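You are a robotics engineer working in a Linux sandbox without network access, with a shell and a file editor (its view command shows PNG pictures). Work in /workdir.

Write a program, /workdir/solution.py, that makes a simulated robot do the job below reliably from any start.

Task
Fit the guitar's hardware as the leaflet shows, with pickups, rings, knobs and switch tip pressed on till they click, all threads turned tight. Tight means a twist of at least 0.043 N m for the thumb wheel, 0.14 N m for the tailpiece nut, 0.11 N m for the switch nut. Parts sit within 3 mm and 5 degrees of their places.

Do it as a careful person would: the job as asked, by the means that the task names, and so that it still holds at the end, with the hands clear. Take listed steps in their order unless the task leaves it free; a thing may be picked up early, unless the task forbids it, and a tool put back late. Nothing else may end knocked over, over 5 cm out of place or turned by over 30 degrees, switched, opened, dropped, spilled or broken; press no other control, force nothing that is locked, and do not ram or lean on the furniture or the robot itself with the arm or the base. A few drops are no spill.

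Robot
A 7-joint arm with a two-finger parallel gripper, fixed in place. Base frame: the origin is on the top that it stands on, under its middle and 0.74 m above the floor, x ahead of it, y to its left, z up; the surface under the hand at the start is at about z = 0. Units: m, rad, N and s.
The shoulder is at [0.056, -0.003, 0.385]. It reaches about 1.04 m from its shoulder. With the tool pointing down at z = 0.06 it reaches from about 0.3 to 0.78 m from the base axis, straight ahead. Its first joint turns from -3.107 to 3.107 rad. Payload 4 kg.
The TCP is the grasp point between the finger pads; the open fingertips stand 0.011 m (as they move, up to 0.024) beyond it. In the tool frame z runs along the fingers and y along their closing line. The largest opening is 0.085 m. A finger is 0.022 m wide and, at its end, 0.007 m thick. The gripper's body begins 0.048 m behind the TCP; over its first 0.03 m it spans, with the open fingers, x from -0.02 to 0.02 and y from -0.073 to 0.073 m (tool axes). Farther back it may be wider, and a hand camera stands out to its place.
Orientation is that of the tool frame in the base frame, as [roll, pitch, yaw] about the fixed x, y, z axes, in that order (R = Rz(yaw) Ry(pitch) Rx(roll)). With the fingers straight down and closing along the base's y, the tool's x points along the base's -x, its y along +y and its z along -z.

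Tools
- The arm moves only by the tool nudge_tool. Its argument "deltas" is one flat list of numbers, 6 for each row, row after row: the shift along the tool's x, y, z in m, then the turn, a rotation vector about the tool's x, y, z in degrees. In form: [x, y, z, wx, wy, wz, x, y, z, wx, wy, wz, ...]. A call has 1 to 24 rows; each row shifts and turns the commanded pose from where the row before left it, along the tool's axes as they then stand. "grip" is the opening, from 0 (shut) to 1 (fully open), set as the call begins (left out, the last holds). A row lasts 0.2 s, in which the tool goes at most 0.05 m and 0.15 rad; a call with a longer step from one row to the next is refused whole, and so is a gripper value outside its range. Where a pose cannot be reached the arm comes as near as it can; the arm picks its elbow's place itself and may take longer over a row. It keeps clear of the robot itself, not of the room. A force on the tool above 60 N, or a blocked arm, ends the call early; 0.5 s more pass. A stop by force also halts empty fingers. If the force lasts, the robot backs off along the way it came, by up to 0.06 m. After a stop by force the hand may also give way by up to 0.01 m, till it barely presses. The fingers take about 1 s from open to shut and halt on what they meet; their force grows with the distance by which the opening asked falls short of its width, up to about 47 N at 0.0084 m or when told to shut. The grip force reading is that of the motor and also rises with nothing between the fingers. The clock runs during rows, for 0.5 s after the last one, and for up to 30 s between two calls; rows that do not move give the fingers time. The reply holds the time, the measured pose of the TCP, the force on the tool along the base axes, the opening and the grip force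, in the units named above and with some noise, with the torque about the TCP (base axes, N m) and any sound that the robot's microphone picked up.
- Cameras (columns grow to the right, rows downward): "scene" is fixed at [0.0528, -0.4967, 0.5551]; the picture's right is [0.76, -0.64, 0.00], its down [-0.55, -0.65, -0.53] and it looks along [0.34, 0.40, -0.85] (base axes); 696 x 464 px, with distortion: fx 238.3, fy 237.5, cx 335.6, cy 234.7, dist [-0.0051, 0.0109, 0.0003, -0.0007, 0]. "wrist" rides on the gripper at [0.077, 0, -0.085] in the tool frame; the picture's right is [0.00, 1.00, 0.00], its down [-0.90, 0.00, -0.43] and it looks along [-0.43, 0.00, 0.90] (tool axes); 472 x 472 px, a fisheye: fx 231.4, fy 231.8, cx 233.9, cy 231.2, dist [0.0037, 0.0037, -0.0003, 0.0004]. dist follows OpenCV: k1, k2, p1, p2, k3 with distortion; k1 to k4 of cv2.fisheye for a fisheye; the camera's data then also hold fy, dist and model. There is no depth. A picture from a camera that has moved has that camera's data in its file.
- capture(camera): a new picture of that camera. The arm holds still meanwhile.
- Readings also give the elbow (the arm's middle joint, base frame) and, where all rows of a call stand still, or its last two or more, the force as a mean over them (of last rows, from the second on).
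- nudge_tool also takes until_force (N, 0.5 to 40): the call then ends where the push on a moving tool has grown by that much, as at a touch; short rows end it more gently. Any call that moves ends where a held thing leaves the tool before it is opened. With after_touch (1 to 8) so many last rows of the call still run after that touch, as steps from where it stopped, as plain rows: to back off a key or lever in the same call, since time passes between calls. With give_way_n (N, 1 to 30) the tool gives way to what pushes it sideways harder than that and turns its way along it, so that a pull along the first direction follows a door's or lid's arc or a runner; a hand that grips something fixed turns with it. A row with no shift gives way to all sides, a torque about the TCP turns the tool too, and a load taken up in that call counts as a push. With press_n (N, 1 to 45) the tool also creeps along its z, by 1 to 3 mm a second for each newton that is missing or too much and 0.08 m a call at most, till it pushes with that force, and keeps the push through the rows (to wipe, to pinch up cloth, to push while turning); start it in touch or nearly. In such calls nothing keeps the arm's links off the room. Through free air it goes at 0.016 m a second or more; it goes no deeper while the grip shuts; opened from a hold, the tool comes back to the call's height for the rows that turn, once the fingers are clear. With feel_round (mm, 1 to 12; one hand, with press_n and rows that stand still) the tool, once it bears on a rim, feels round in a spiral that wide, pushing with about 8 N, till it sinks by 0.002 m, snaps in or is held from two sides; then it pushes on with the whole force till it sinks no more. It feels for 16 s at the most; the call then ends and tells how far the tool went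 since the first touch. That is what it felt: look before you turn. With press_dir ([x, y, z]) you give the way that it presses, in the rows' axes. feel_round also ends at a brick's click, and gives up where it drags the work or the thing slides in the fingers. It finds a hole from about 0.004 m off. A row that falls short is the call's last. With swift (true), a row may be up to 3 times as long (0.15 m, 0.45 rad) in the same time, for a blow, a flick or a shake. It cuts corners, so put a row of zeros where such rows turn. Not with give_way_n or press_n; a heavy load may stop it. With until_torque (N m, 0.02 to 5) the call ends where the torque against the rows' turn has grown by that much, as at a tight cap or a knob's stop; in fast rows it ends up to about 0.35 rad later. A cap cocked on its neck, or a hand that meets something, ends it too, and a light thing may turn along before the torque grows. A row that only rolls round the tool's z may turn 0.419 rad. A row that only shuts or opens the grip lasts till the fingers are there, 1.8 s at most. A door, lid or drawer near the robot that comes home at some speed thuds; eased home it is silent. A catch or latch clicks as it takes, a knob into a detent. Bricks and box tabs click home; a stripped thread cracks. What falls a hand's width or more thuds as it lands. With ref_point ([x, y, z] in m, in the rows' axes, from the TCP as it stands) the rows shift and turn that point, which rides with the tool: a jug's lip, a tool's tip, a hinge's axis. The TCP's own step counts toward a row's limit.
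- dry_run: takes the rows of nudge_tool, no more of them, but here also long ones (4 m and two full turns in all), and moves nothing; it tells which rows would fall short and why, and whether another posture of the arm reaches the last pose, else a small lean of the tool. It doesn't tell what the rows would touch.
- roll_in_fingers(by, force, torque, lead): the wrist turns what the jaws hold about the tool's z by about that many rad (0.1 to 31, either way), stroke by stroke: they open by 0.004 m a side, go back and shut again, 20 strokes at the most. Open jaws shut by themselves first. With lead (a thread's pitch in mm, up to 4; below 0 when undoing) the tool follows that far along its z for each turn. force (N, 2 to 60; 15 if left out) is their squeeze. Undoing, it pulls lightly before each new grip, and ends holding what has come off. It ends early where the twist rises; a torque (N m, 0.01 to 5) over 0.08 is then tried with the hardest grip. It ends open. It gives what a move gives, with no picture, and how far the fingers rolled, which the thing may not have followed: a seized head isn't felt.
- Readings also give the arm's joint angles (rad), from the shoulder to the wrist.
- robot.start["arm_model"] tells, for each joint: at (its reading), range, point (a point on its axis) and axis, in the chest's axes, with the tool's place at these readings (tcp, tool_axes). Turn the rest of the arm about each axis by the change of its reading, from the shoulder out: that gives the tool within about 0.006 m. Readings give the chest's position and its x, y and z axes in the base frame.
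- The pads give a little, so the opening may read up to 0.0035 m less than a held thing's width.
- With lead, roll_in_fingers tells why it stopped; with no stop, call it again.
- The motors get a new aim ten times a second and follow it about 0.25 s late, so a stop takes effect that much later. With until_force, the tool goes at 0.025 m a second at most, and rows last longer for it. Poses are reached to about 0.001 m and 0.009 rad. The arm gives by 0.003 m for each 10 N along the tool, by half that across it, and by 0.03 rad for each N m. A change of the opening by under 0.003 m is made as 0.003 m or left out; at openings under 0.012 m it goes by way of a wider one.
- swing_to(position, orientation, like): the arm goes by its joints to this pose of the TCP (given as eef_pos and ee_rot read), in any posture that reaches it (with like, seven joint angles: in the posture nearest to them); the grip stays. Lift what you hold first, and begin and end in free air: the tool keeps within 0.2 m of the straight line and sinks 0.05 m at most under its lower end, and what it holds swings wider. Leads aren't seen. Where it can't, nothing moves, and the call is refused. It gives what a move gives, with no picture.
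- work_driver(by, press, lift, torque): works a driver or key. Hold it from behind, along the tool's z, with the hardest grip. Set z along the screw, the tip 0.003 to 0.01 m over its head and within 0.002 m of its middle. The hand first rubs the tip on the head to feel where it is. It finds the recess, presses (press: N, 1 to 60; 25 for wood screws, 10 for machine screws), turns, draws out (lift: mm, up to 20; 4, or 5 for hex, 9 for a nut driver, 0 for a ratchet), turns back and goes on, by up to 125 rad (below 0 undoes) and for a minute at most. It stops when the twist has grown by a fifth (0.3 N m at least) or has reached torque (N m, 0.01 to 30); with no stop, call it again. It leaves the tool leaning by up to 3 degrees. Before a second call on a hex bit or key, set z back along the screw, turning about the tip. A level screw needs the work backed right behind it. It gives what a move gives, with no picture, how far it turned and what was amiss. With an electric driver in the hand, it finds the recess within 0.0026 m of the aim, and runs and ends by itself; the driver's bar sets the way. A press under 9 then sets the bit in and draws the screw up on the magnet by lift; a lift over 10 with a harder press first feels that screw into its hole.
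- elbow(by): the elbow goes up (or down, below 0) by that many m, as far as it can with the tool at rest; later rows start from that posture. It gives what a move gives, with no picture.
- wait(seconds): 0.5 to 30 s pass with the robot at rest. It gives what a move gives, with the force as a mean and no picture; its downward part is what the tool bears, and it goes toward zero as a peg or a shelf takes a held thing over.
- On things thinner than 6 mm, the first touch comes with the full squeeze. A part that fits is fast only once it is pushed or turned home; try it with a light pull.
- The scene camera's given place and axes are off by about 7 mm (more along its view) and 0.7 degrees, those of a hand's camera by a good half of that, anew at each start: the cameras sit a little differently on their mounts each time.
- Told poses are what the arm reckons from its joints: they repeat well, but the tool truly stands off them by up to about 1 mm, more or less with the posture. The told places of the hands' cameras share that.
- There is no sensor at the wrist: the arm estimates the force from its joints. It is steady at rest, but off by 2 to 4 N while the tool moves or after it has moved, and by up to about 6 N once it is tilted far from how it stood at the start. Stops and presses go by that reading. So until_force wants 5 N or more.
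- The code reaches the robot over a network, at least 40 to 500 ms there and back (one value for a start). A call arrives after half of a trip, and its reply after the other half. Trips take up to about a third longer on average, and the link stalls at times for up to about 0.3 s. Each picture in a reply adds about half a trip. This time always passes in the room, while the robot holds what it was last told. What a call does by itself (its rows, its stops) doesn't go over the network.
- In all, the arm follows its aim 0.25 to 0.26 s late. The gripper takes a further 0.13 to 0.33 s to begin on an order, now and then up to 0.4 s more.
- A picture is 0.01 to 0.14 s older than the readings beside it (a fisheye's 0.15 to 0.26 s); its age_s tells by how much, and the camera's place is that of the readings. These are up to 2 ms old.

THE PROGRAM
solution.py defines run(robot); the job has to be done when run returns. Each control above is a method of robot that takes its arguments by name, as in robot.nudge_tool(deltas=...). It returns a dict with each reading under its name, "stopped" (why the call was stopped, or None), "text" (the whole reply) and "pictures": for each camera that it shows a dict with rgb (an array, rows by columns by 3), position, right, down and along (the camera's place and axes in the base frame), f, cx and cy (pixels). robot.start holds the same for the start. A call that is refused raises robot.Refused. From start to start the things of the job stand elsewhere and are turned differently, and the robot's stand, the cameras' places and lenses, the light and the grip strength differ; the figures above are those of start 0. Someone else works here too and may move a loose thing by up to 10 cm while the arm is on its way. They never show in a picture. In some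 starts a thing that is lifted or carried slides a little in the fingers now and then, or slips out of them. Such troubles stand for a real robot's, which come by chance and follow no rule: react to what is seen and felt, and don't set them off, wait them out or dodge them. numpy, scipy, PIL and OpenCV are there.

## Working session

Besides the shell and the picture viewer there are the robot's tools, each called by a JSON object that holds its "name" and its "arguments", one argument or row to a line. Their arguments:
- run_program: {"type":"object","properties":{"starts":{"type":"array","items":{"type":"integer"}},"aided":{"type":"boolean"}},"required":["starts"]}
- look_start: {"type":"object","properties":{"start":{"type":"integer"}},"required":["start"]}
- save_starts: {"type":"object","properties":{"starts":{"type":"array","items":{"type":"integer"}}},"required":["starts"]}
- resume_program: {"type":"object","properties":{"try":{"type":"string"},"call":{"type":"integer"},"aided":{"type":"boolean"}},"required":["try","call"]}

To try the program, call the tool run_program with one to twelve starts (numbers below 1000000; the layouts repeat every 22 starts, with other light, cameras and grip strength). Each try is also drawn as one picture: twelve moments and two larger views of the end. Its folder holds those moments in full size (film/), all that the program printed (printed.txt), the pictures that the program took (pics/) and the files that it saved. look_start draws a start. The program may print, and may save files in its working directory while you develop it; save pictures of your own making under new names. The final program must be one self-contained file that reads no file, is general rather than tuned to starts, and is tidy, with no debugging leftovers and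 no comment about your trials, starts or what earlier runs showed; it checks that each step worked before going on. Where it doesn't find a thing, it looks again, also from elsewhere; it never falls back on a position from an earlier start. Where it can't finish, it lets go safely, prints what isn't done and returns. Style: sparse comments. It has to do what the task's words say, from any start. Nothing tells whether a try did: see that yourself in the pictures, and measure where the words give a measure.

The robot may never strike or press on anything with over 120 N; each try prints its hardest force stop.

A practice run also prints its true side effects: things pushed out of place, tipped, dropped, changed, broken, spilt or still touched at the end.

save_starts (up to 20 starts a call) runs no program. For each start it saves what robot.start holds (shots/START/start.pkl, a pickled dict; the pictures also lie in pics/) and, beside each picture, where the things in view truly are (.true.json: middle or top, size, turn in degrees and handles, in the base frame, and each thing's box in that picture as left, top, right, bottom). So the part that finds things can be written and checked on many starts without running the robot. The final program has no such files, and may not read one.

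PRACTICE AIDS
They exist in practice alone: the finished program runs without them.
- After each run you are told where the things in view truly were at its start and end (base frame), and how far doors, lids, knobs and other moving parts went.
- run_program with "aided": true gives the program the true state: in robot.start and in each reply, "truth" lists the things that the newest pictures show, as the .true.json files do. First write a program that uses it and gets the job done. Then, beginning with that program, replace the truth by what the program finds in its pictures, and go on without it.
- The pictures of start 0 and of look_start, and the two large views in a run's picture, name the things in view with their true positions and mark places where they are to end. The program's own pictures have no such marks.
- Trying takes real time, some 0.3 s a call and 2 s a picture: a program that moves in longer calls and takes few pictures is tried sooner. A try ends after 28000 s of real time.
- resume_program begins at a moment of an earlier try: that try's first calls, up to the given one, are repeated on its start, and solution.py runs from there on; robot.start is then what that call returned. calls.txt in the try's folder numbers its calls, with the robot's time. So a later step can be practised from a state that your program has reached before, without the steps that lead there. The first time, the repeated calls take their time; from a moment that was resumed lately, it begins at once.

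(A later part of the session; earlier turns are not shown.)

```bash
cd /workdir; cat src/a_base.py src/b_arm.py src/c_view.py
```

```text
"""Fits the hardware of an electric guitar. Lengths are in mm, angles in rad."""
import math
from collections import namedtuple
from copy import copy
from dataclasses import dataclass, replace
from functools import cached_property, lru_cache
from itertools import product, takewhile

import cv2
import numpy as np
from scipy import ndimage
from scipy.interpolate import CubicSpline
from scipy.optimize import least_squares
from scipy.spatial.transform import Rotation

PI = math.pi
UP = np.array([0.0, 0.0, 1.0])
FLIP = np.diag([-1.0, 1.0, -1.0])


class Trouble(Exception):
    """A step did not go as planned."""


class Refusal(Trouble):
    """A move was not begun."""


class Impasse(Trouble):
    """Trying again is of no use."""


def first(items):
    return items[0]


def vec(*values):
    return np.array(values, float)


def wrap(angle, period=2 * PI):
    return (angle + period / 2) % period - period / 2


def rotation(vector):
    return cv2.Rodrigues(np.array(vector, float))[0]


def rotvec(matrix):
    return Rotation.from_matrix(matrix).as_rotvec()


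def angle_between(axes, other):
    return math.acos(np.clip(((axes * other).sum() - 1) / 2, -1, 1))


def spin(yaw):
    c, s = math.cos(yaw), math.sin(yaw)
    return np.array([[c, -s, 0], [s, c, 0], [0, 0, 1.0]])


def heading(yaw):
    return vec(math.cos(yaw), math.sin(yaw), 0)


def bearing(direction):
    return math.atan2(direction[1], direction[0])


def at_height(point, z):
    return vec(point[0], point[1], z)


def apart(a, b):
    return math.hypot(a[0] - b[0], a[1] - b[1])


def pointing(yaw, lean=0.0):
    """Tool axes. Yaw runs from the camera to the fingers; a lean lowers the camera."""
    return spin(yaw) @ rotation([0, -lean, 0]) @ FLIP


def attitude(axes):
    """The yaw and the lean of tool axes."""
    return bearing(axes[:, 1]) - PI / 2, math.atan2(-axes[2, 0], -axes[2, 2])


def overhang(opening):
    """How far the fingertips stand beyond the TCP."""
    return math.sqrt(57.15 ** 2 - (opening / 2 - 5.5) ** 2) - 32.9
class Chain:
    """The arm's kinematics."""

    def __init__(self, start):
        model, chest = start["arm_model"], np.array(start["chest axes"]).T
        origin = np.array(start["chest position"])
        self.at, self.limits = np.array(model["at"]), np.array(model["range"])
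        self.points = (np.array(model["point"]) @ chest.T + origin) * 1000
        self.axes = np.array(model["axis"]) @ chest.T
        self.axes /= np.linalg.norm(self.axes, axis=1, keepdims=True)
        self.tcp = (chest @ np.array(model["tcp"]) + origin) * 1000
        self.tool = rotation(rotvec(chest @ np.array(model["tool_axes"]).T))
        self.shoulder = at_height(self.points[0], self.points[1][2])
        self.hand = np.linalg.norm(self.tcp - self.points[5])

    def forward(self, joints):
        turn, shift, points, axes = np.eye(3), np.zeros(3), [], []
        for point, axis, angle in zip(self.points, self.axes, joints - self.at):
            points.append(turn @ point + shift)
            axes.append(turn @ axis)
            step = rotation(axes[-1] * angle)
            turn, shift = step @ turn, step @ (shift - points[-1]) + points[-1]
        return turn @ self.tcp + shift, turn @ self.tool, np.array(points), np.array(axes)

    def polar(self, tcp, axes):
        """The wrist's radius and bearing about the first joint, and the hand's angles."""
        wrist = tcp - self.hand * axes[:, 2] - self.shoulder
        yaw, lean = attitude(axes)
        return vec(math.hypot(*wrist[:2]), bearing(wrist), tcp[2], wrap(yaw - bearing(wrist) - PI), lean)

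    def from_polar(self, radius, azimuth, z, roll, lean):
        axes = pointing(roll + azimuth + PI, lean)
        return at_height(self.shoulder + radius * heading(azimuth) + self.hand * axes[:, 2], z), axes

    def span(self, tcp, axes):
        return np.linalg.norm(tcp - self.hand * axes[:, 2] - self.shoulder)

    def posture(self, tcp, axes):
        """Joint angles with the elbow up, or None if the pose is not well within reach."""
        if not 250 < self.span(tcp, axes) < 710:
            return None
        _, azimuth, _, roll, _ = self.polar(tcp, axes)
        joints = vec(azimuth, 0.3, 0, 1.9, 0, 0.95, roll)
        for _ in range(30):
            place, turn, points, hinges = self.forward(joints)
            error = np.r_[tcp - place, 300 * rotvec(axes @ turn.T)]
            if np.linalg.norm(error) < 0.5:
                room = np.minimum(joints - self.limits[:, 0], self.limits[:, 1] - joints)
                fine = (room > [0.3, 0.1, 0, 0.01, 1.5, 0.1, 0.15]).all() and joints[5] > 0.2
                return joints if fine and abs(roll) < 2.9 else None
            jacobian = np.r_[np.cross(hinges, place - points).T, 300 * hinges.T]
            jacobian[:, 2] = 0
            step = jacobian.T @ np.linalg.solve(jacobian @ jacobian.T + 10 * np.eye(6), error)
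            joints = joints + step * min(1, 0.5 / np.abs(step).max())
        return None


class Arm:
    """Moves the tool to poses in the base frame and keeps its latest readings."""

    STILL = [0.0] * 6

    def __init__(self, robot):
        self.robot, self.chain = robot, Chain(robot.start)
        self.mount, self.gains, self.clicked = np.zeros(6), np.ones(3), False
        self.read(robot.start)

    def read(self, reply, keep_aim=False):
        self.text, self.stopped = reply.get("text", ""), reply.get("stopped")
        self.tcp = np.array(reply["eef_pos"]) * 1000
        self.axes = Rotation.from_euler("xyz", reply["ee_rot"]).as_matrix()
        self.opening, self.force = reply["opening"] * 1000, np.array(reply["contact_force"])
        self.joints, self.squeeze = np.array(reply["joint angles"]), reply["finger_force"]
        self.clicked |= any(sound in self.text for sound in ("snap", "click"))
        if not keep_aim:
            self.aim = self.tcp, self.axes

    def call(self, name, keep_aim=False, **arguments):
        try:
            self.read(getattr(self.robot, name)(**arguments), keep_aim)
        except self.robot.Refused as refusal:
            raise Refusal(f"{name} was refused: {refusal}") from None

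    def send(self, rows, **options):
        self.call("nudge_tool", deltas=[float(value) for row in rows for value in row], **options)

    def is_at(self, tcp, axes, reach=4.0, turn=0.04):
        return np.linalg.norm(self.tcp - tcp) < reach and angle_between(self.axes, axes) < turn

    def rows(self, goal, goal_axes, step):
        (tcp, axes), rows = self.aim, []
        turn = rotvec(axes.T @ goal_axes)
        count = math.ceil(max(1, np.linalg.norm(goal - tcp) / step, np.linalg.norm(turn) / 0.145))
        for _ in range(min(count, 22)):
            rows.append([*(axes.T @ (goal - self.aim[0]) / count / 1000), *np.degrees(turn / count)])
            tcp, axes = tcp + (goal - self.aim[0]) / count, axes @ rotation(turn / count)
        return rows, (tcp, axes), count <= 22

    def move(self, tcp, axes=None, step=45, rest=0, slack=4.0, **options):
        """A straight move. Returns False if it ended at a touch that was asked for."""
        axes, last = self.aim[1] if axes is None else axes, False
        while not last:
            rows, end, last = self.rows(tcp, axes, step)
            self.send(rows + [self.STILL] * rest, **options)
            if self.stopped and "until_force" in options:
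                return False
            if self.stopped or not self.is_at(*end, slack, slack / 100):
                raise Trouble(f"the hand fell short ({self.stopped})")
            self.aim = end
        return True

    def swing(self, tcp, axes, joints):
        orientation = Rotation.from_matrix(axes).as_euler("xyz")
        self.call("swing_to", position=(tcp / 1000).tolist(), orientation=orientation.tolist(),
                  like=joints.tolist())
        if self.stopped or not self.is_at(tcp, axes):
            raise Trouble(f"the swing fell short ({self.stopped})")
        self.aim = tcp, axes

    def settle(self, tcp, axes):
        """Goes to a pose and takes out what the joints' friction leaves."""
        self.move(tcp, axes, step=20, rest=2)
        for _ in range(4):
            if apart(self.tcp, tcp) < 0.5 and self.is_at(tcp, axes, 0.9, 0.01):
                break
            self.aim = self.tcp, self.axes
            self.move(tcp, axes, rest=2)
        self.aim = self.tcp, self.axes

    def lower(self, z, step=2.0):
        """Goes straight down to this height, or until the hand meets something."""
        return self.move(at_height(self.aim[0], z), step=step, slack=6, until_force=6)

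    def lift(self, height):
        """Goes straight up, whatever the hand was last told."""
        goal = self.tcp[2] + height
        for _ in range(3):
            self.aim = self.tcp, self.axes
            self.send(self.rows(at_height(self.tcp, goal), self.axes, 8)[0])
            if not self.stopped:
                break

    def push(self, force, **options):
        self.send([self.STILL] * 4, press_n=force, press_dir=(-self.axes[2]).tolist(), **options)

    def grip(self, opening):
        aim = self.aim
        self.send([self.STILL], grip=float(np.clip(opening / 85, 0, 1)))
        self.aim = aim

    def look(self):
        self.call("wait", keep_aim=True, seconds=0.5)
        picture = self.robot.capture(camera="wrist")["pictures"]["wrist"]
        return View(picture, self.opening, self.mount, self.gains)
def edge_field(rgb):
    """Edges as unit vectors at twice their normals' angles, fading where they are faint."""
    dx, dy = (cv2.Scharr(rgb, -1, *order) / 32 for order in ((1, 0), (0, 1)))
    energy = (dx * dx + dy * dy).mean(2)
    scale = 2 * cv2.GaussianBlur(energy, None, 1.5) + 3 * np.median(energy[energy > 0.01]) + 4
    field = np.dstack([(dx * dx - dy * dy).mean(2), 2 * (dx * dy).mean(2)]) / scale[..., None]
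    return field / np.sqrt(np.linalg.norm(field, axis=2, keepdims=True) + 0.1)


class View:
    """A picture of the hand's fisheye camera; mount corrects the camera's told pose."""

    def __init__(self, picture, opening, mount, gains):
        self.rgb, self.opening = np.asarray(picture["rgb"], np.float32) * np.float32(gains), opening
        self.told = (np.array(picture["position"]) * 1000,
                     np.array([picture["right"], picture["down"], picture["along"]], float))
        self.focal = vec(picture["f"], picture.get("fy", picture["f"]))
        self.centre = vec(picture["cx"], picture["cy"])
        self.bend = np.r_[np.array(picture["dist"], float)[3::-1], 1]
        self.remount(mount)

    @cached_property
    def edges(self):
        field = edge_field(self.rgb)
        return cv2.GaussianBlur(field, None, 1.3), field

    def remount(self, mount):
        place, axes = self.told
        self.place, self.axes = place + axes.T @ mount[:3], rotation(mount[3:] / 1000) @ axes

    def pixels(self, points):
        local = (points - self.place) @ self.axes.T
        radius = np.hypot(local[..., 0], local[..., 1]) + 1e-9
        angle = np.arctan2(radius, local[..., 2])
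        scale = angle * np.polyval(self.bend, angle ** 2) / radius
        return local[..., :2] * scale[..., None] * self.focal + self.centre

    def rays(self, pixels):
        flat = (pixels - self.centre) / self.focal
        radius = angle = np.linalg.norm(flat, axis=-1, keepdims=True) + 1e-9
        for _ in range(3):
            angle = radius / np.polyval(self.bend, angle ** 2)
        return np.concatenate([flat / radius * np.sin(angle), np.cos(angle)], -1) @ self.axes

    def ground(self, pixels, z):
        rays = self.rays(pixels)
        return self.place + rays * (z - self.place[2]) / rays[..., 2:]

    def shows(self, pixels):
        """Which pixels lie in the lens circle and clear of the fingers."""
        x, y = pixels[..., 0] - self.centre[0], pixels[..., 1] - self.centre[1]
        between = (np.abs(x) < self.opening - 35) & (y < 100)
        return (np.hypot(x, y) < 226) & ((y < 15) | between)

    def sample(self, pixels, layer=None):
        layer = self.rgb if layer is None else layer
        return cv2.remap(layer, pixels.astype(np.float32), None, cv2.INTER_LINEAR)

    def plan(self, points):
        """The colours at a grid of points, and which of them are in view."""
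        pixels = self.pixels(points)
        return self.sample(pixels), self.shows(pixels)


def grid(centre, half, step, z=0.0):
    x, y = np.meshgrid(*(np.arange(-half, half + step / 2, step) + c for c in centre[:2]))
    return np.dstack([x, y, np.full_like(x, z)])


def blueness(rgb):
    return (rgb[..., 2] - rgb[..., 0]) / (rgb[..., 2] + rgb[..., 0] + 10)


def white_balance(views):
    """Gains that make the table, the commonest dull colour, a neutral mid grey."""
    colours = np.concatenate([rgb[shown] for rgb, shown in
                              (view.plan(grid(view.place, 350, 7.0)) for view in views)])
    colours = colours[(colours.min(1) > 60) & (colours.max(1) < 230) & (np.abs(blueness(colours)) < 0.15)]
    grey = np.median(colours, 0)
    for _ in range(3):
        grey = np.median(colours[np.abs(blueness(colours) - blueness(grey)) < 0.04], 0)
    return np.float32(125 / grey)
```

```bash
cd /workdir; cat src/d_guitar.py src/e_parts.py
```

```text
# The guitar's own frame: origin in the neck cavity, x across the body, y toward the tail.
TOP = 43.2
OUTLINE = vec((-36, -69), (-74, -71), (-104, -54), (-112, -13), (-106, 26), (-111, 62), (-128, 99),
              (-140, 136), (-149, 174), (-148, 211), (-139, 248), (-112, 279), (-79, 296), (-42, 303),
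              (1, 303), (38, 299), (74, 290), (109, 268), (133, 240), (145, 201), (143, 166), (132, 127),
              (116, 93), (107, 56), (108, 14), (119, -21), (125, -57), (107, -94), (71, -99), (34, -83))
EDGE_RADIUS = 4.0
PIVOT = 155.0  # where along the guitar it turns when its neck is pushed
CAVITY, CAVITIES = (71.5, 39.5), (0.0, 96.0)


def rectangle(length, width):
    return vec((-1, -1), (1, -1), (1, 1), (-1, 1)) * [length / 2, width / 2]


def spot_guitar(views):
    """The rough pose (x, y, yaw) of the blue body, or None."""
    step, points = 5.0, grid((250, 0), 900, 5.0, TOP)
    votes = np.full(points.shape[:2], -2, np.float32)
    for view in views:
        rgb, shown = view.plan(points)
        votes = np.maximum(votes, np.where(shown, np.clip((blueness(rgb) - 0.11) / 0.08, -1, 1), -2))
    votes[votes < -1] = 0
    best = 0.0, None
    for yaw in np.radians(np.arange(0, 360, 3)):
        def cells(shape):
            return np.round((shape @ spin(yaw)[:2, :2].T / step + 70) * 16).astype(np.int32)
        body = cv2.fillPoly(np.zeros((141, 141), np.uint8), [cells(OUTLINE)], 1, shift=4)
        pattern = 2.0 * body - cv2.dilate(body, np.ones((11, 11)))
        for y in CAVITIES:
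            cv2.fillPoly(pattern, [cells(rectangle(*CAVITY) + [0, y])], -4, shift=4)
        match = cv2.filter2D(votes, -1, pattern / np.abs(pattern).sum(), borderType=cv2.BORDER_CONSTANT)
        _, score, _, (column, row) = cv2.minMaxLoc(match)
        best = max(best, (score, (*points[row, column, :2], wrap(yaw))), key=first)
    return vec(*best[1]) if best[0] > 0.55 else None


def placed(pose, points):
    """Points of a frame at pose (x, y, yaw), in the base frame."""
    return points @ spin(pose[2]).T + [pose[0], pose[1], 0]


def unplaced(pose, points):
    return (points - at_height(pose, 0)) @ spin(pose[2])


def cavity_rims(cavities):
    """Points on the cavities' rims, with normals that point into the blue."""
    length, width = CAVITY
    rows = []
    for y in cavities:
        for s in (-1, 1):
            rows += [(t * length, y + s * width / 2, TOP, 0, s, 0) for t in np.linspace(-0.4, 0.4, 11)]
            rows += [(s * length / 2, y + t * width, TOP, s, 0, 0) for t in np.linspace(-0.35, 0.35, 7)]
    return np.hsplit(np.array(rows).reshape(-1, 6), 2)


def blue_edges(view, points, normals, reach):
    """Where the blue begins near each point: indices, pixels and normals in the picture."""
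    pixels = view.pixels(points)
    along = view.pixels(points + np.cross(normals, UP)) - pixels
    across = along[:, ::-1] * [1, -1] / np.linalg.norm(along, axis=1, keepdims=True)
    across *= np.sign(((view.pixels(points + normals) - pixels) * across).sum(1))[:, None]
    offsets = np.arange(-reach - 3, reach + 3.1, 0.5)
    rgb = view.sample(pixels[:, None] + offsets[:, None] * across[:, None])
    blue = rgb[..., 2] - rgb[..., 0]
    level = ndimage.uniform_filter1d(np.maximum(blue, 0), 4, axis=1)
    best = np.argmax(level[:, 9:-3] - 1.5 * level[:, 3:-9], axis=1) + 6
    window = np.take_along_axis(blue, best[:, None] + np.arange(-6, 7), 1)
    low, high = window[:, :2].mean(1), window[:, -2:].mean(1)
    share = (window[:, 1:-1] - low[:, None]) / np.maximum(high - low, 1)[:, None]
    found = pixels + (offsets[best] + 2.75 - share.sum(1) / 2)[:, None] * across
    good = np.flatnonzero((high > 22) & (low < 0.35 * high) & view.shows(found) & (rgb.max((1, 2)) < 250))
    return good, found[good], across[good]


class Guitar:
    """Keeps track of the guitar's pose (x, y, yaw) by the edges of its blue top."""

    def __init__(self, pose):
        self.pose, self.cavities = pose, list(CAVITIES)
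        curve = CubicSpline(np.arange(len(OUTLINE)), np.c_[OUTLINE, np.full(len(OUTLINE), TOP)])
        steps = np.arange(0.5, len(OUTLINE) - 1.5, 0.2)
        self.edge, self.inward = curve(steps), np.cross(curve(steps, 1), UP)
        self.inward /= np.linalg.norm(self.inward, axis=1, keepdims=True)

    def place(self, x, y, z=TOP):
        return placed(self.pose, vec(x, y, z))

    def local(self, points):
        return unplaced(self.pose, points)

    def skyline(self, view):
        """The rounded edge as this view sees it from over the body: indices and points."""
        sight = self.local(view.place) - self.edge
        angle = np.arctan2((sight * self.inward).sum(1), sight[:, 2])
        seen = np.flatnonzero((angle > 0.1) & (angle < 0.75))
        return seen, (self.edge + self.inward * EDGE_RADIUS * np.tan(angle / 2)[:, None])[seen]

    def fit(self, views, mount=None, reaches=(12, 5, 2)):
        """Refines the pose, and the camera's mount if given. Returns the share of edges that agree."""
        share = 0.0
        for reach in reaches:
            sightings, expected = [], 0
            for view in views:
                points, normals = cavity_rims(self.cavities)
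                if mount is None:
                    seen, skyline = self.skyline(view)
                    points, normals = np.r_[points, skyline], np.r_[normals, self.inward[seen]]
                expected += view.shows(view.pixels(placed(self.pose, points))).sum()
                good, pixels, across = blue_edges(view, placed(self.pose, points),
                                                  normals @ spin(self.pose[2]).T, reach)
                sightings.append((view, points[good], pixels, across))
            if sum(len(sighting[1]) for sighting in sightings) < 30:
                return 0.0

            def misses(state):
                for view in views if mount is not None else ():
                    view.remount(state[3:])
                return np.concatenate([((view.pixels(placed(state, points)) - pixels) * across).sum(1)
                                       for view, points, pixels, across in sightings])

            state = self.pose if mount is None else np.r_[self.pose, mount]
            state = least_squares(misses, state, loss="soft_l1", f_scale=0.3, x_scale="jac").x
            self.pose, share = state[:3], (np.abs(misses(state)) < 0.8).sum() / expected
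            if mount is not None:
                mount[:] = state[3:]
        return share

    def trace_edge(self, views):
        """Moves the stored edge onto the one that is seen."""
        shifts = [[] for _ in self.edge]
        for view in views:
            seen, skyline = self.skyline(view)
            good, pixels, _ = blue_edges(view, placed(self.pose, skyline),
                                         self.inward[seen] @ spin(self.pose[2]).T, 4)
            for index, gap in zip(seen[good], self.local(view.ground(pixels, TOP)) - skyline[good]):
                shifts[index].append(gap @ self.inward[index])
        self.edge += self.inward * vec(*(np.median(shift) if shift else 0 for shift in shifts))[:, None]
PAD = 11.0  # half of a finger's width


@dataclass(frozen=True)
class Kind:
    """A kind of part. Catch, rest and home are heights of its underside over the guitar's top."""

    name: str
    size: tuple
    hold: float  # the fingertips' height over its underside
    catch: float  # where it stops if it misses its seat
    rest: float
    home: float
    straddle: float = 0.0  # the opening at which the fingertips meet its top
    thread: float = 0.0  # rad from rest to home
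    twist: float = 0.0  # N m, with a margin
    squeeze: float = 9.0
    two_faced: bool = False  # looks the same upside down

    @property
    def round(self):
        return self.size[0] == self.size[1]

    @property
    def engaged(self):
        return max(self.rest, self.catch - 3)

    @property
    def clicks(self):
        return self.home < self.rest and not self.thread


WHEEL = Kind("thumb wheel", (19, 19, 6), -2.3, 22, 6.8, 3.8, straddle=10, thread=25, twist=0.1, two_faced=True)
TAILPIECE = Kind("tailpiece", (18, 102, 12), 3, 19.5, -0.2, -0.2, two_faced=True)
CAP = Kind("tailpiece nut", (20, 20, 13), 1.5, 19.5, 17.3, 12.3, thread=37.5, twist=0.2)
BRIDGE = Kind("bridge", (14, 88, 12), 2, 22, 9.8, 9.8)
SILVER_PICKUP = Kind("silver pickup", (38, 70, 26), 16, 0, -12.2, -13.8)
BLACK_PICKUP = replace(SILVER_PICKUP, name="black pickup")
RING = Kind("pickup ring", (47, 90, 8), 4, 12, 0.8, -0.2, straddle=75, squeeze=3.5, two_faced=True)
PLATE = Kind("switch plate", (36, 36, 4), -1, 12, -0.2, -0.2, straddle=17, two_faced=True)
SWITCH_NUT = Kind("switch nut", (21, 21, 8), 1.5, 27.5, 13.8, 3.8, straddle=15, thread=37.5, twist=0.17,
                  two_faced=True)
TIP = Kind("switch tip", (12, 12, 19), 4, 27.5, 19, 18)
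GOLD_KNOB = Kind("gold knob", (25, 25, 16), 3, 12.5, 2.8, 1.8)
BLACK_KNOB = replace(GOLD_KNOB, name="black knob")
RAIL = Kind("parts rail", (45, 200, 8), 0, 0, 0, 0)

# The leaflet's steps, with their places in the guitar's frame.
Job = namedtuple("Job", "kind x y")
JOBS = [Job(WHEEL, 37, 150), Job(WHEEL, -37, 150), Job(TAILPIECE, 0, 202),
        Job(CAP, 41, 202), Job(CAP, -41, 202), Job(BRIDGE, 0, 150),
        Job(SILVER_PICKUP, 0, 0), Job(BLACK_PICKUP, 0, 96), Job(RING, 0, 0), Job(RING, 0, 96),
        Job(PLATE, 80, -48), Job(SWITCH_NUT, 80, -48), Job(TIP, 80, -48),
        Job(GOLD_KNOB, -88, 82), Job(GOLD_KNOB, -107.5, 138),
        Job(BLACK_KNOB, -114, 196), Job(BLACK_KNOB, -92, 252)]


def prism(place, yaw, size, top, corner=0.0, bottom=-50.0, run=0.0):
    """An upright solid with rounded corners; its -x face recedes by run for each mm of height."""
    return place[0], place[1], yaw, size[0] / 2, size[1] / 2, corner, bottom, top, run


def cylinder(place, diameter, top):
    return prism(place, 0, (diameter, diameter), top, diameter / 2)


@dataclass(eq=False)
class Part:
    """The axes run across it, along it, and to the side that is up when it is fitted."""

    kind: Kind
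    centre: np.ndarray
    axes: np.ndarray
    score: float = 1.0
    tumbled: bool = False  # it may lie any way up

    @property
    def tilt(self):
        return math.acos(np.clip(self.axes[2, 2], -1, 1))

    @property
    def upright(self):
        return self.tilt < 0.1

    @property
    def flat(self):
        return abs(self.axes[2, 2]) > 0.995

    def extent(self, direction):
        """Half of its size along a direction."""
        shares = np.abs(direction @ self.axes) * self.kind.size / 2
        return math.hypot(*shares[:2]) + shares[2] if self.kind.round else shares.sum()

    @property
    def bottom(self):
        return self.centre[2] - self.extent(UP)

    def corners(self):
        return self.centre + vec(*product((-0.5, 0, 0.5), repeat=3)) * self.kind.size @ self.axes.T

    def solid(self):
        yaw = bearing(self.axes[:, 2 if self.kind.round else int(abs(self.axes[2, 1]) < 0.9)])
        size = 2 * self.extent(heading(yaw)), 2 * self.extent(heading(yaw + PI / 2))
        corner = min(size) / 2 if self.kind.round and self.flat else 0
        return prism(self.centre, yaw, size, self.centre[2] + self.extent(UP), corner)

    def settled(self, support):
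        """How it would come to rest on a level support."""
        down, size = -self.axes[2], vec(*self.kind.size)
        faces = np.diag(np.where(down < 0, -1.0, 1.0))
        if self.kind.round:
            faces[:2] = heading(bearing(down)), np.zeros(3)
        normal, foot = self.axes @ faces[np.argmax(faces @ down / size)], self.axes @ (size / 2 @ faces)
        turn = rotation(heading(bearing(normal) + PI / 2) * math.acos(np.clip(-normal[2], -1, 1)))
        part = replace(self, axes=turn @ self.axes)
        part.centre = at_height(self.centre + foot - turn @ foot, support + part.extent(UP))
        return part


def seated(job, guitar, height, yaw=PI / 2):
    """The job's part on the guitar with its underside at this height."""
    centre = guitar.place(job.x, job.y, TOP + height + job.kind.size[2] / 2)
    return Part(job.kind, centre, spin(guitar.pose[2] + yaw))


class Grasp(namedtuple("Grasp", "offset turn width")):
    """A part's centre and axes in the tool's frame, and the width between the fingers."""

    @classmethod
    def of(cls, part, tcp, axes, width):
        return cls(axes.T @ (part.centre - tcp), axes.T @ part.axes, width)

    def pose(self, part):
        axes = part.axes @ self.turn.T
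        return part.centre - axes @ self.offset, axes


def grip_pose(point, axes, width, low):
    """The tool's pose that grips a width at a point with the fingers' lowest corner at height low."""
    lean, drop = attitude(axes)[1], min(point[2] - low, 10)
    inset = min(PAD, max(drop, 1) / (2 * abs(math.sin(lean)) + 1e-9))
    depth = (drop - inset * abs(math.sin(lean))) / math.cos(lean)
    return point - axes @ vec(math.copysign(PAD - inset, lean), 0, overhang(width) - depth), axes


def handles(part, odd):
    """How the fingers may close on a part: cost, directions, point, width, and the part as they turn it."""
    kind, (across, along, up) = part.kind, part.axes.T
    if kind.round and part.flat:
        yield 0, [heading(yaw) for yaw in np.arange(24) * PI / 12], part.centre, kind.size[0], part
        return
    lines = [(0, heading(bearing(up) + PI / 2) if kind.round else across, kind.size[0], 0, 0)]
    if odd and not kind.round:
        lines += [(0, along, kind.size[1], 0, 0), (0, up, kind.size[2], 0, 0)]
        lines += [(cost, across, kind.size[0], sign * offset, sign * skew)
                  for cost, offset, skew in ((2, 22, 0), (3, 0, 0.4)) for sign in (1, -1)]
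    for (cost, axis, width, offset, skew), sign in product(lines, (1, -1)):
        if abs(axis[2]) < 0.6 and width < 75:
            turn = spin(skew) @ rotation(heading(bearing(axis) + PI / 2) * math.asin(axis[2]))
            yield cost, [sign * turn @ axis], part.centre + offset * along, width, replace(part, axes=turn @ part.axes)


def set_downs(kind, grasp):
    """The leans at which to set a held part down with their costs, those that leave it upright first."""
    options = []
    for lean in np.arange(-1.05, 0.86, 0.05):
        part = Part(kind, np.zeros(3), pointing(0, lean) @ grasp.turn)
        rest = part.settled(0)
        options.append((8 * (1 - rest.axes[2, 2]) + 7 * angle_between(part.axes, rest.axes) + abs(lean), lean))
    return sorted(options)
```

```bash
cd /workdir; cat src/j_fitter.py
```

```text
LEANS = both_ways(0.04, 0.1, 0.18, 0.27, 0.36, 0.45)
STEEP_LEANS = [0.55, -0.55, 0.65, -0.65, 0.75, -0.75, -0.87, -1.0]
Take = namedtuple("Take", "pose grasp opening lift shift")


class Carrier(Scout):
    """Takes parts, sets them down, and turns the guitar where its neck covers them."""

    held = grasp = None

    def read(self, reply, keep_aim=False):
        super().read(reply, keep_aim)
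        self.check_hold()

    def check_hold(self):
        if self.held and not (self.squeeze > 5 and -4.5 < self.opening - self.grasp.width < 2.5):
            self.astray = replace(self.held, centre=self.tcp + self.axes @ self.grasp.offset,
                                  axes=self.axes @ self.grasp.turn, tumbled=True)
            self.held = self.load = None
            raise Trouble(f"the {self.astray.kind.name} left the fingers")

    def takes(self, part, odd=False):
        """Ways to take a part with their costs, one for each way that it can sit in the fingers."""
        kind, solids = part.kind, self.room.solids(part)
        heights = sorted({kind.hold, max(kind.hold, 1.5)}) if part.upright else [1.5]
        for extra, ways, point, width, gripped in handles(part, odd):
            lift, shift = way_out(gripped, solids)
            if shift is None:
                continue
            for lean in LEANS + (STEEP_LEANS if odd or not part.upright else []):
                for height, spare in product(heights, (11, 6)):
                    opening = min(85, 2 * part.extent(ways[0]) + spare)
                    poses = [grip_pose(point, pointing(bearing(way) - PI / 2, lean), width, part.bottom + height)
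                             for way in ways]
                    cost, pose = self.easiest(poses, opening, solids)
                    if pose is not None:
                        cost += extra + (spare < 11) + np.linalg.norm(shift) / 12
                        yield cost, Take(pose, Grasp.of(gripped, *pose, width), opening, lift, shift)
                        break

    def seating(self, job, grasp):
        """The cost of bringing a part in this grasp to its place, and the tool's pose there or None."""
        kind = job.kind
        yaws = np.arange(24) * PI / 12 if kind.round else (PI / 2, -PI / 2)
        poses = [grasp.pose(seated(job, self.room.guitar, kind.engaged, yaw)) for yaw in yaws]
        poses = [pose for pose in poses if abs(pose[1][2, 1]) < 0.05 and pose[1][2, 2] < -0.6]
        return self.easiest(poses, grasp.width + 6, self.room.solids())

    def direct_take(self, part, job):
        """The best way to take the part that also suits its place, or None."""
        best = math.inf, None
        if part.upright or (part.kind.round and abs(part.axes[2, 2]) < 0.1):
            for cost, take in self.takes(part):
                if cost < best[0]:
                    best = min(best, (cost + self.seating(job, take.grasp)[0], take), key=first)
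        return best[1]

    def any_take(self, part):
        """The best way to take the part so as to set it down again, or None."""
        return min(((cost + set_downs(part.kind, take.grasp)[0][0], take) for cost, take in self.takes(part, True)),
                   key=first, default=(0, None))[1]

    def pick(self, part, take):
        tcp, axes = take.pose
        over = tcp + (2 * part.extent(UP) + 5) * UP
        self.grip(take.opening)
        self.travel(over, axes)
        self.settle(over, axes)
        self.room.loose.remove(part)
        self.astray = part
        if not self.lower(tcp[2] + 2, 3) and self.tcp[2] > tcp[2] + 3:
            self.shunned.append(take.pose)
            raise Trouble(f"the fingers did not pass the {part.kind.name}")
        self.settle(tcp, axes)
        self.grip(take.grasp.width - part.kind.squeeze)
        if self.squeeze < 5 or not -4.5 < self.opening - take.grasp.width < 2.5:
            self.shunned.append(take.pose)
            raise Trouble(f"the fingers missed the {part.kind.name}")
        self.held, self.grasp, self.astray = part, take.grasp, None
        self.load = np.c_[Part(part.kind, *take.grasp[:2]).corners(), np.full(27, 2)]
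        self.move(self.aim[0] + take.lift * UP, step=6)
        if take.shift.any() and not self.move(self.aim[0] + take.shift, step=4, until_force=10):
            raise Trouble(f"something is in the {part.kind.name}'s way")

    def release(self, spare=6):
        self.held = self.load = None
        self.grip(self.grasp.width + spare)
        self.lift(35)

    def free_spots(self, solids):
        """Places on the bare table with room round them, the handiest first."""
        (left, right), (front, back) = AREA
        spots = vec(*(self.room.place(x, y) for x, y in
                      product(range(left + 50, right - 50, 20), range(front + 50, back - 50, 20))))
        room = gaps(spots, solids).min(1) - max(self.held.kind.size) / 2
        radius = np.linalg.norm((spots - self.chain.shoulder)[:, :2], axis=1)
        cost = np.abs(radius - 450) + 0.5 * np.linalg.norm(spots - self.tcp, axis=1) - 4 * np.minimum(room, 60)
        return spots[np.argsort(cost)][room[np.argsort(cost)] > 22]

    def put_down(self, job=None):
        """Sets the held part on the table as upright as it can, if possible where it suits the job."""
        kind, solids, home = self.held.kind, self.room.solids(), self.room.turned(0)
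        spots, options = self.free_spots(np.vstack([solids, home.neck()]))[:60:10], []
        for (_, lean), height in product(set_downs(kind, self.grasp), (0, 4)):
            for spot, turn in product(spots, both_ways(0.5, 1, 1.5, 2, 2.5)):
                part = Part(kind, spot, pointing(self.inward(spot) + turn, lean) @ self.grasp.turn)
                part.centre = spot + (part.extent(UP) + height) * UP
                cost, pose = self.easiest([self.grasp.pose(part)], self.grasp.width + 10, solids, 6)
                if pose is not None:
                    options.append((cost, pose, replace(part.settled(0), tumbled=self.held.tumbled)))
            if options:
                break
        else:
            raise Trouble(f"there is no room to set the {kind.name} down")
        options.sort(key=first)
        _, (tcp, axes), part = next((option for option in options if job and self.direct_take(option[2], job)), options[0])
        self.travel(tcp + 25 * UP, axes)
        self.lower(tcp[2] - 0.5)
        self.room.loose.append(part)
        self.release(10)

    def push_neck(self, turn):
        """Eases the neck aside with a finger on either side of it."""
        guitar, neck = self.room.guitar, self.room.neck()
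        pivot, goal = guitar.place(0, PIVOT), self.room.turned(guitar.pose[2] + turn - self.room.frame[2])
        solids = np.array([solid for solid in self.room.solids() if tuple(solid) not in neck[:-1]])

        def turned(tcp, axes):
            return pivot + spin(turn) @ (tcp - pivot), spin(turn) @ axes

        poses = [grip_pose(guitar.place(0, y, 48), pointing(guitar.pose[2] + side, lean), 56, 36)
                 for y, side, lean in product((-300, -250, -350, -200), (PI / 2, -PI / 2), both_ways(0.1))]
        _, pose = self.easiest([pose for pose in poses if self.easiest([turned(*pose)], 66, solids)[1]], 66, solids)
        if pose is None:
            raise Trouble("the neck is out of reach")
        self.grip(66)
        self.travel(pose[0] + 35 * UP, pose[1])
        if self.lower(pose[0][2], 4):
            self.grip(42)
            self.move(*turned(*pose), step=3, rest=2, slack=30)
            self.aim = self.tcp, self.axes
            self.grip(66)
            guitar.pose = goal.guitar.pose
        self.lift(50)
        self.register()

    def turn_guitar(self, turn):
        """Turns the guitar by this much from how it lay at first."""
        for _ in range(4):
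            lack = wrap(self.room.frame[2] + turn - self.room.guitar.pose[2])
            if abs(lack) < 0.015:
                return
            self.push_neck(lack + math.copysign(0.012, lack))

    def free_turns(self, way):
        """The turns to one side that the things round the guitar leave room for."""
        return list(takewhile(lambda turn: not self.room.turned(turn).is_crowded(), way * np.arange(0.03, 0.28, 0.03)))

    def uncover(self, part):
        """Turns the guitar just so far that the fingers can get at the part. Returns whether it did."""
        room, best = self.room, (math.inf, None)
        for turn in [0.0] + self.free_turns(1) + self.free_turns(-1):
            self.room = room.turned(turn)
            cost = min((cost for cost, _ in self.takes(part, True)), default=math.inf)
            best = min(best, (cost + 8 * abs(turn), turn), key=first)
        self.room = room
        if best[1] is None or abs(room.frame[2] + best[1] - room.guitar.pose[2]) < 0.02:
            return False
        self.turn_guitar(best[1])
        return True

    def candidates(self, kind, passed):
        """Yields the parts of a kind that were not passed over, and looks farther afield when there is none."""
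        for shift, way in ((None, 0), (80, 0), (0, 1), (80, -1), (40, 0)):
            if shift is not None:
                self.turn_guitar(max(self.free_turns(way)[:6], key=abs, default=0) if way else 0)
                self.room.loose = [part for part in self.room.loose if part not in passed]
                self.survey(shift, kind)
            for _ in range(10):
                if self.astray:
                    self.search()
                parts = [part for part in self.room.loose if part.kind is kind and part not in passed]
                if not parts:
                    break
                yield min(parts, key=lambda part: (part.tumbled and part.bottom < 30, apart(part.centre, self.tcp)))

    def fetch(self, job):
        passed = []
        for part in self.candidates(job.kind, passed):
            if self.any_take(part) is None:
                self.uncover(part)
            part = self.inspect(part)
            if part is None:
                continue
            take = self.direct_take(part, job)
            if take:
                return self.pick(part, take)
            take = self.any_take(part)
            if take:
                self.pick(part, take)
                self.put_down(job)
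                self.turn_guitar(0)
            elif not self.uncover(part):
                passed.append(part)
        raise Impasse(f"no {job.kind.name} could be taken")


class Fitter(Carrier):
    """Fits the parts in the leaflet's order."""

    placed = None  # the part that is thought to lie on the job's place

    def put_on(self, job):
        kind = job.kind
        _, pose = self.seating(job, self.grasp)
        if pose is None:
            raise Trouble(f"the {kind.name}'s place is out of reach")
        (tcp, axes), solids = pose, self.room.solids()
        zero = tcp[2] - kind.engaged
        goal = next((height for height in np.arange(kind.rest, kind.engaged, 0.5) if
                     clearance(solids, at_height(tcp, zero + height), axes, self.grasp.width + 6) > 1), kind.engaged)
        self.placed, self.clicked = self.held, False
        self.travel(at_height(tcp, zero + 42), axes)
        over = zero + (30 if kind is PLATE else kind.catch + 3)
        if self.lower(over, 4):
            self.settle(at_height(tcp, over), axes)
        for reach in (3, 6, None):
            self.lower(zero + goal - (1.5 if goal == kind.rest else 0))
            if self.tcp[2] < zero + goal + 1.3 or reach is None:
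                break
            self.push(8, feel_round=reach)
        if self.tcp[2] > zero + kind.engaged + (3 if kind.thread else 1.3):
            raise Trouble(f"the {kind.name} did not go on")
        self.release()

    def touch(self, job, height):
        """Feels for the job's part from over this height. Returns that of its underside, or None."""
        kind = job.kind
        top = self.room.guitar.place(job.x, job.y, TOP + kind.home + kind.size[2])
        yaws = np.arange(24) * PI / 12 if kind.round else (PI / 2, -PI / 2) if kind is RING else (0, PI, PI / 2, -PI / 2)
        poses = [(top - axes @ vec(PAD * np.sign(lean), 0, overhang(kind.straddle)), axes)
                 for lean in LEANS for axes in (pointing(self.room.guitar.pose[2] + yaw, lean) for yaw in yaws)]
        _, pose = self.easiest(poses, kind.straddle, self.room.solids(), 0.5)
        if pose is None:
            raise Trouble(f"the {kind.name}'s place is out of reach")
        (tcp, axes), zero = pose, pose[0][2] - kind.home
        self.grip(kind.straddle)
        self.travel(at_height(tcp, zero + max(height + 12, 32 - kind.size[2])), axes)
        if self.lower(zero + height + 4, 4):
            self.settle(at_height(tcp, zero + height + 4), axes)
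            self.lower(tcp[2] - 4.5)
        return self.tcp[2] - zero if self.tcp[2] > tcp[2] - 2.7 else None

    def press(self):
        """Presses on from a touch until the part clicks."""
        for force in (15, 25, 35, 45):
            if not self.clicked:
                self.push(force)
        for _ in range(3):
            if not self.clicked and self.force[2] < 53:
                self.send([[*(-self.axes[2] / 1000), 0, 0, 0], self.STILL])

    def reach_nut(self, job, yaws, leans):
        """Sets the open fingers round a nut at the first yaw, leaning so that they can pass all of them."""
        nut, solids = seated(job, self.room.guitar, job.kind.home), self.room.solids()
        width = job.kind.size[0]
        for lean in leans:
            poses = [grip_pose(nut.centre, pointing(self.inward(nut.centre) + yaw, lean), width,
                               nut.bottom + job.kind.hold) for yaw in yaws]
            if all(self.easiest([pose], width + 9, solids)[1] for pose in poses):
                tcp, axes = poses[0]
                self.grip(width + 9)
                self.travel(tcp + 30 * UP, axes)
                if not self.lower(tcp[2] + 2, 4):
                    raise Trouble(f"the fingers did not pass the {job.kind.name}")
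                return self.settle(tcp, axes)
        raise Trouble(f"the {job.kind.name} is out of reach")

    def run_down(self, job, angle):
        """Turns a nut in strokes round its own axis, which also a leaning hand can do."""
        width, stroke, rows = job.kind.size[0], 2.1, 15
        self.reach_nut(job, (stroke / 2, 0, -stroke / 2), (0, 0.18, 0.27, 0.36))
        centre = seated(job, self.room.guitar, job.kind.home).centre
        point = (self.axes.T @ (centre - self.tcp) / 1000).tolist()
        turn = np.degrees(-self.axes[2] * stroke / rows)
        start = self.tcp, self.axes
        for _ in range(math.ceil(angle / stroke)):
            self.send([self.STILL] + [[0, 0, 0, *turn]] * rows, grip=(width - 9) / 85, ref_point=point)
            if self.stopped or not -4.5 < self.opening - width < 2.5:
                raise Trouble(f"the {job.kind.name} could not be turned")
            self.send([self.STILL] + [[0, 0, 0, *-turn]] * rows, grip=(width + 9) / 85, ref_point=point)
            if not self.is_at(*start, 2.5):
                raise Trouble("the hand lost its place")
        self.lift(30)

    def screw(self, job, height):
        """Turns a nut until it sinks no more. Returns its height."""
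        kind = job.kind
        for _ in range(6):
            self.lift(10)
            before = height
            self.run_down(job, max(6, kind.thread * (height - kind.home) / (kind.rest - kind.home)))
            height = self.touch(job, before)
            if height is None or before - height < 0.35:
                break
        return height

    def tighten(self, job):
        """Turns a nut that is down until the wrist feels the twist that makes it tight."""
        for yaw in (0, 0.5, -0.4, 0.9, 0.25, -0.8):
            self.lift(10)
            self.reach_nut(job, (yaw, yaw - 0.5), (0, 0.04, 0.1, 0.18, 0.27, 0.36))
            self.call("roll_in_fingers", by=0.5, torque=job.kind.twist, lead=0.8)
            tight = "twist" in self.text
            self.grip(job.kind.size[0] + 9)
            if tight:
                return
        raise Trouble(f"the {job.kind.name} is not tight")

    def fasten(self, job):
        """Makes a part that was put on fast, and checks that it is home."""
        kind = job.kind
        self.astray = replace(seated(job, self.room.guitar, kind.rest), tumbled=True)
        height = self.touch(job, kind.catch)
        if height is not None and kind.rest + 1.5 < height < kind.catch + 3 and not kind.thread:
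            self.push(12)
            self.lift(10)
            height = self.touch(job, height)
        if height is None or height > kind.rest + 3:
            self.placed = None
            raise Trouble(f"the {kind.name} is not on its place")
        if kind.thread:
            height = self.screw(job, height)
        elif kind.clicks:
            self.press()
            self.lift(20)
            height = self.touch(job, height)
        if height is None or abs(height - kind.home) > 1.8 or (kind.clicks and not self.clicked):
            self.doubt_side(job)
            raise Trouble(f"the {kind.name} is not home")
        self.astray = None
        if kind.thread:
            self.tighten(job)
        self.lift(30)

    def doubt_side(self, job):
        """A part that fell, and that looks the same from both sides, may be on upside down."""
        if job.kind.two_faced and self.placed.tumbled:
            self.room.loose.append(replace(self.astray, axes=self.astray.axes @ FLIP))
            self.placed = self.astray = None

    def doubt_place(self, job):
        """Looks whether a part that may be on the job's place is clearly somewhere else."""
        known, seat = list(self.room.loose), seated(job, self.room.guitar, job.kind.rest)
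        self.search()
        for part in distinct(self.room.loose, known):
            distance, skew = apart(part.centre, seat.centre), abs(part.axes[:, 0] @ seat.axes[:, 1])
            if part.score > 0.42 and not (distance < 3 and part.upright and (part.kind.round or skew < 0.06)):
                self.placed = None
            elif distance < 60:
                self.room.loose.remove(part)

    def fit(self, job):
        self.check_guitar(job)
        if self.placed and self.astray:
            self.doubt_place(job)
        if self.placed is None:
            self.fetch(job)
            self.put_on(job)
            self.check_guitar(job)
        self.fasten(job)
        self.placed = None
        self.room.fitted.append(job)
        self.note([])
        self.room.guitar.cavities = [y for y in self.room.guitar.cavities if (0, y) != job[1:]]

    def free_hand(self):
        if not self.held:
            self.grip(self.opening + 8)
        self.lift(40)
        if self.held:
            self.placed = None
            self.put_down()

    def insist(self, step, *arguments):
        """Does a step, and after a trouble frees the hand and does it again."""
        for attempt in range(10):
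            try:
                if attempt:
                    self.free_hand()
                return step(*arguments)
            except Impasse:
                raise
            except Trouble as trouble:
                print(f"Trying again: {trouble}")
        raise Impasse("a step failed every time")

    def work(self):
        self.insist(self.calibrate)
        self.insist(self.survey)
        for job in JOBS:
            self.insist(self.fit, job)
            self.insist(self.turn_guitar, 0)

    def withdraw(self):
        self.free_hand()
        if self.room.guitar:
            self.turn_guitar(0)
        self.travel(at_height(self.chain.shoulder + 270 * heading(-0.7), 340), pointing(PI - 0.7))
        self.grip(85)


def run(robot):
    fitter = Fitter(robot)
    for step in (fitter.work, lambda: fitter.insist(fitter.withdraw)):
        try:
            step()
        except Trouble as trouble:
            print(f"Stopped: {trouble}")
    missing = [job.kind.name for job in JOBS if job not in fitter.room.fitted]
    print(f"Not done: {', '.join(missing)}" if missing else "All the hardware is fitted.")
```

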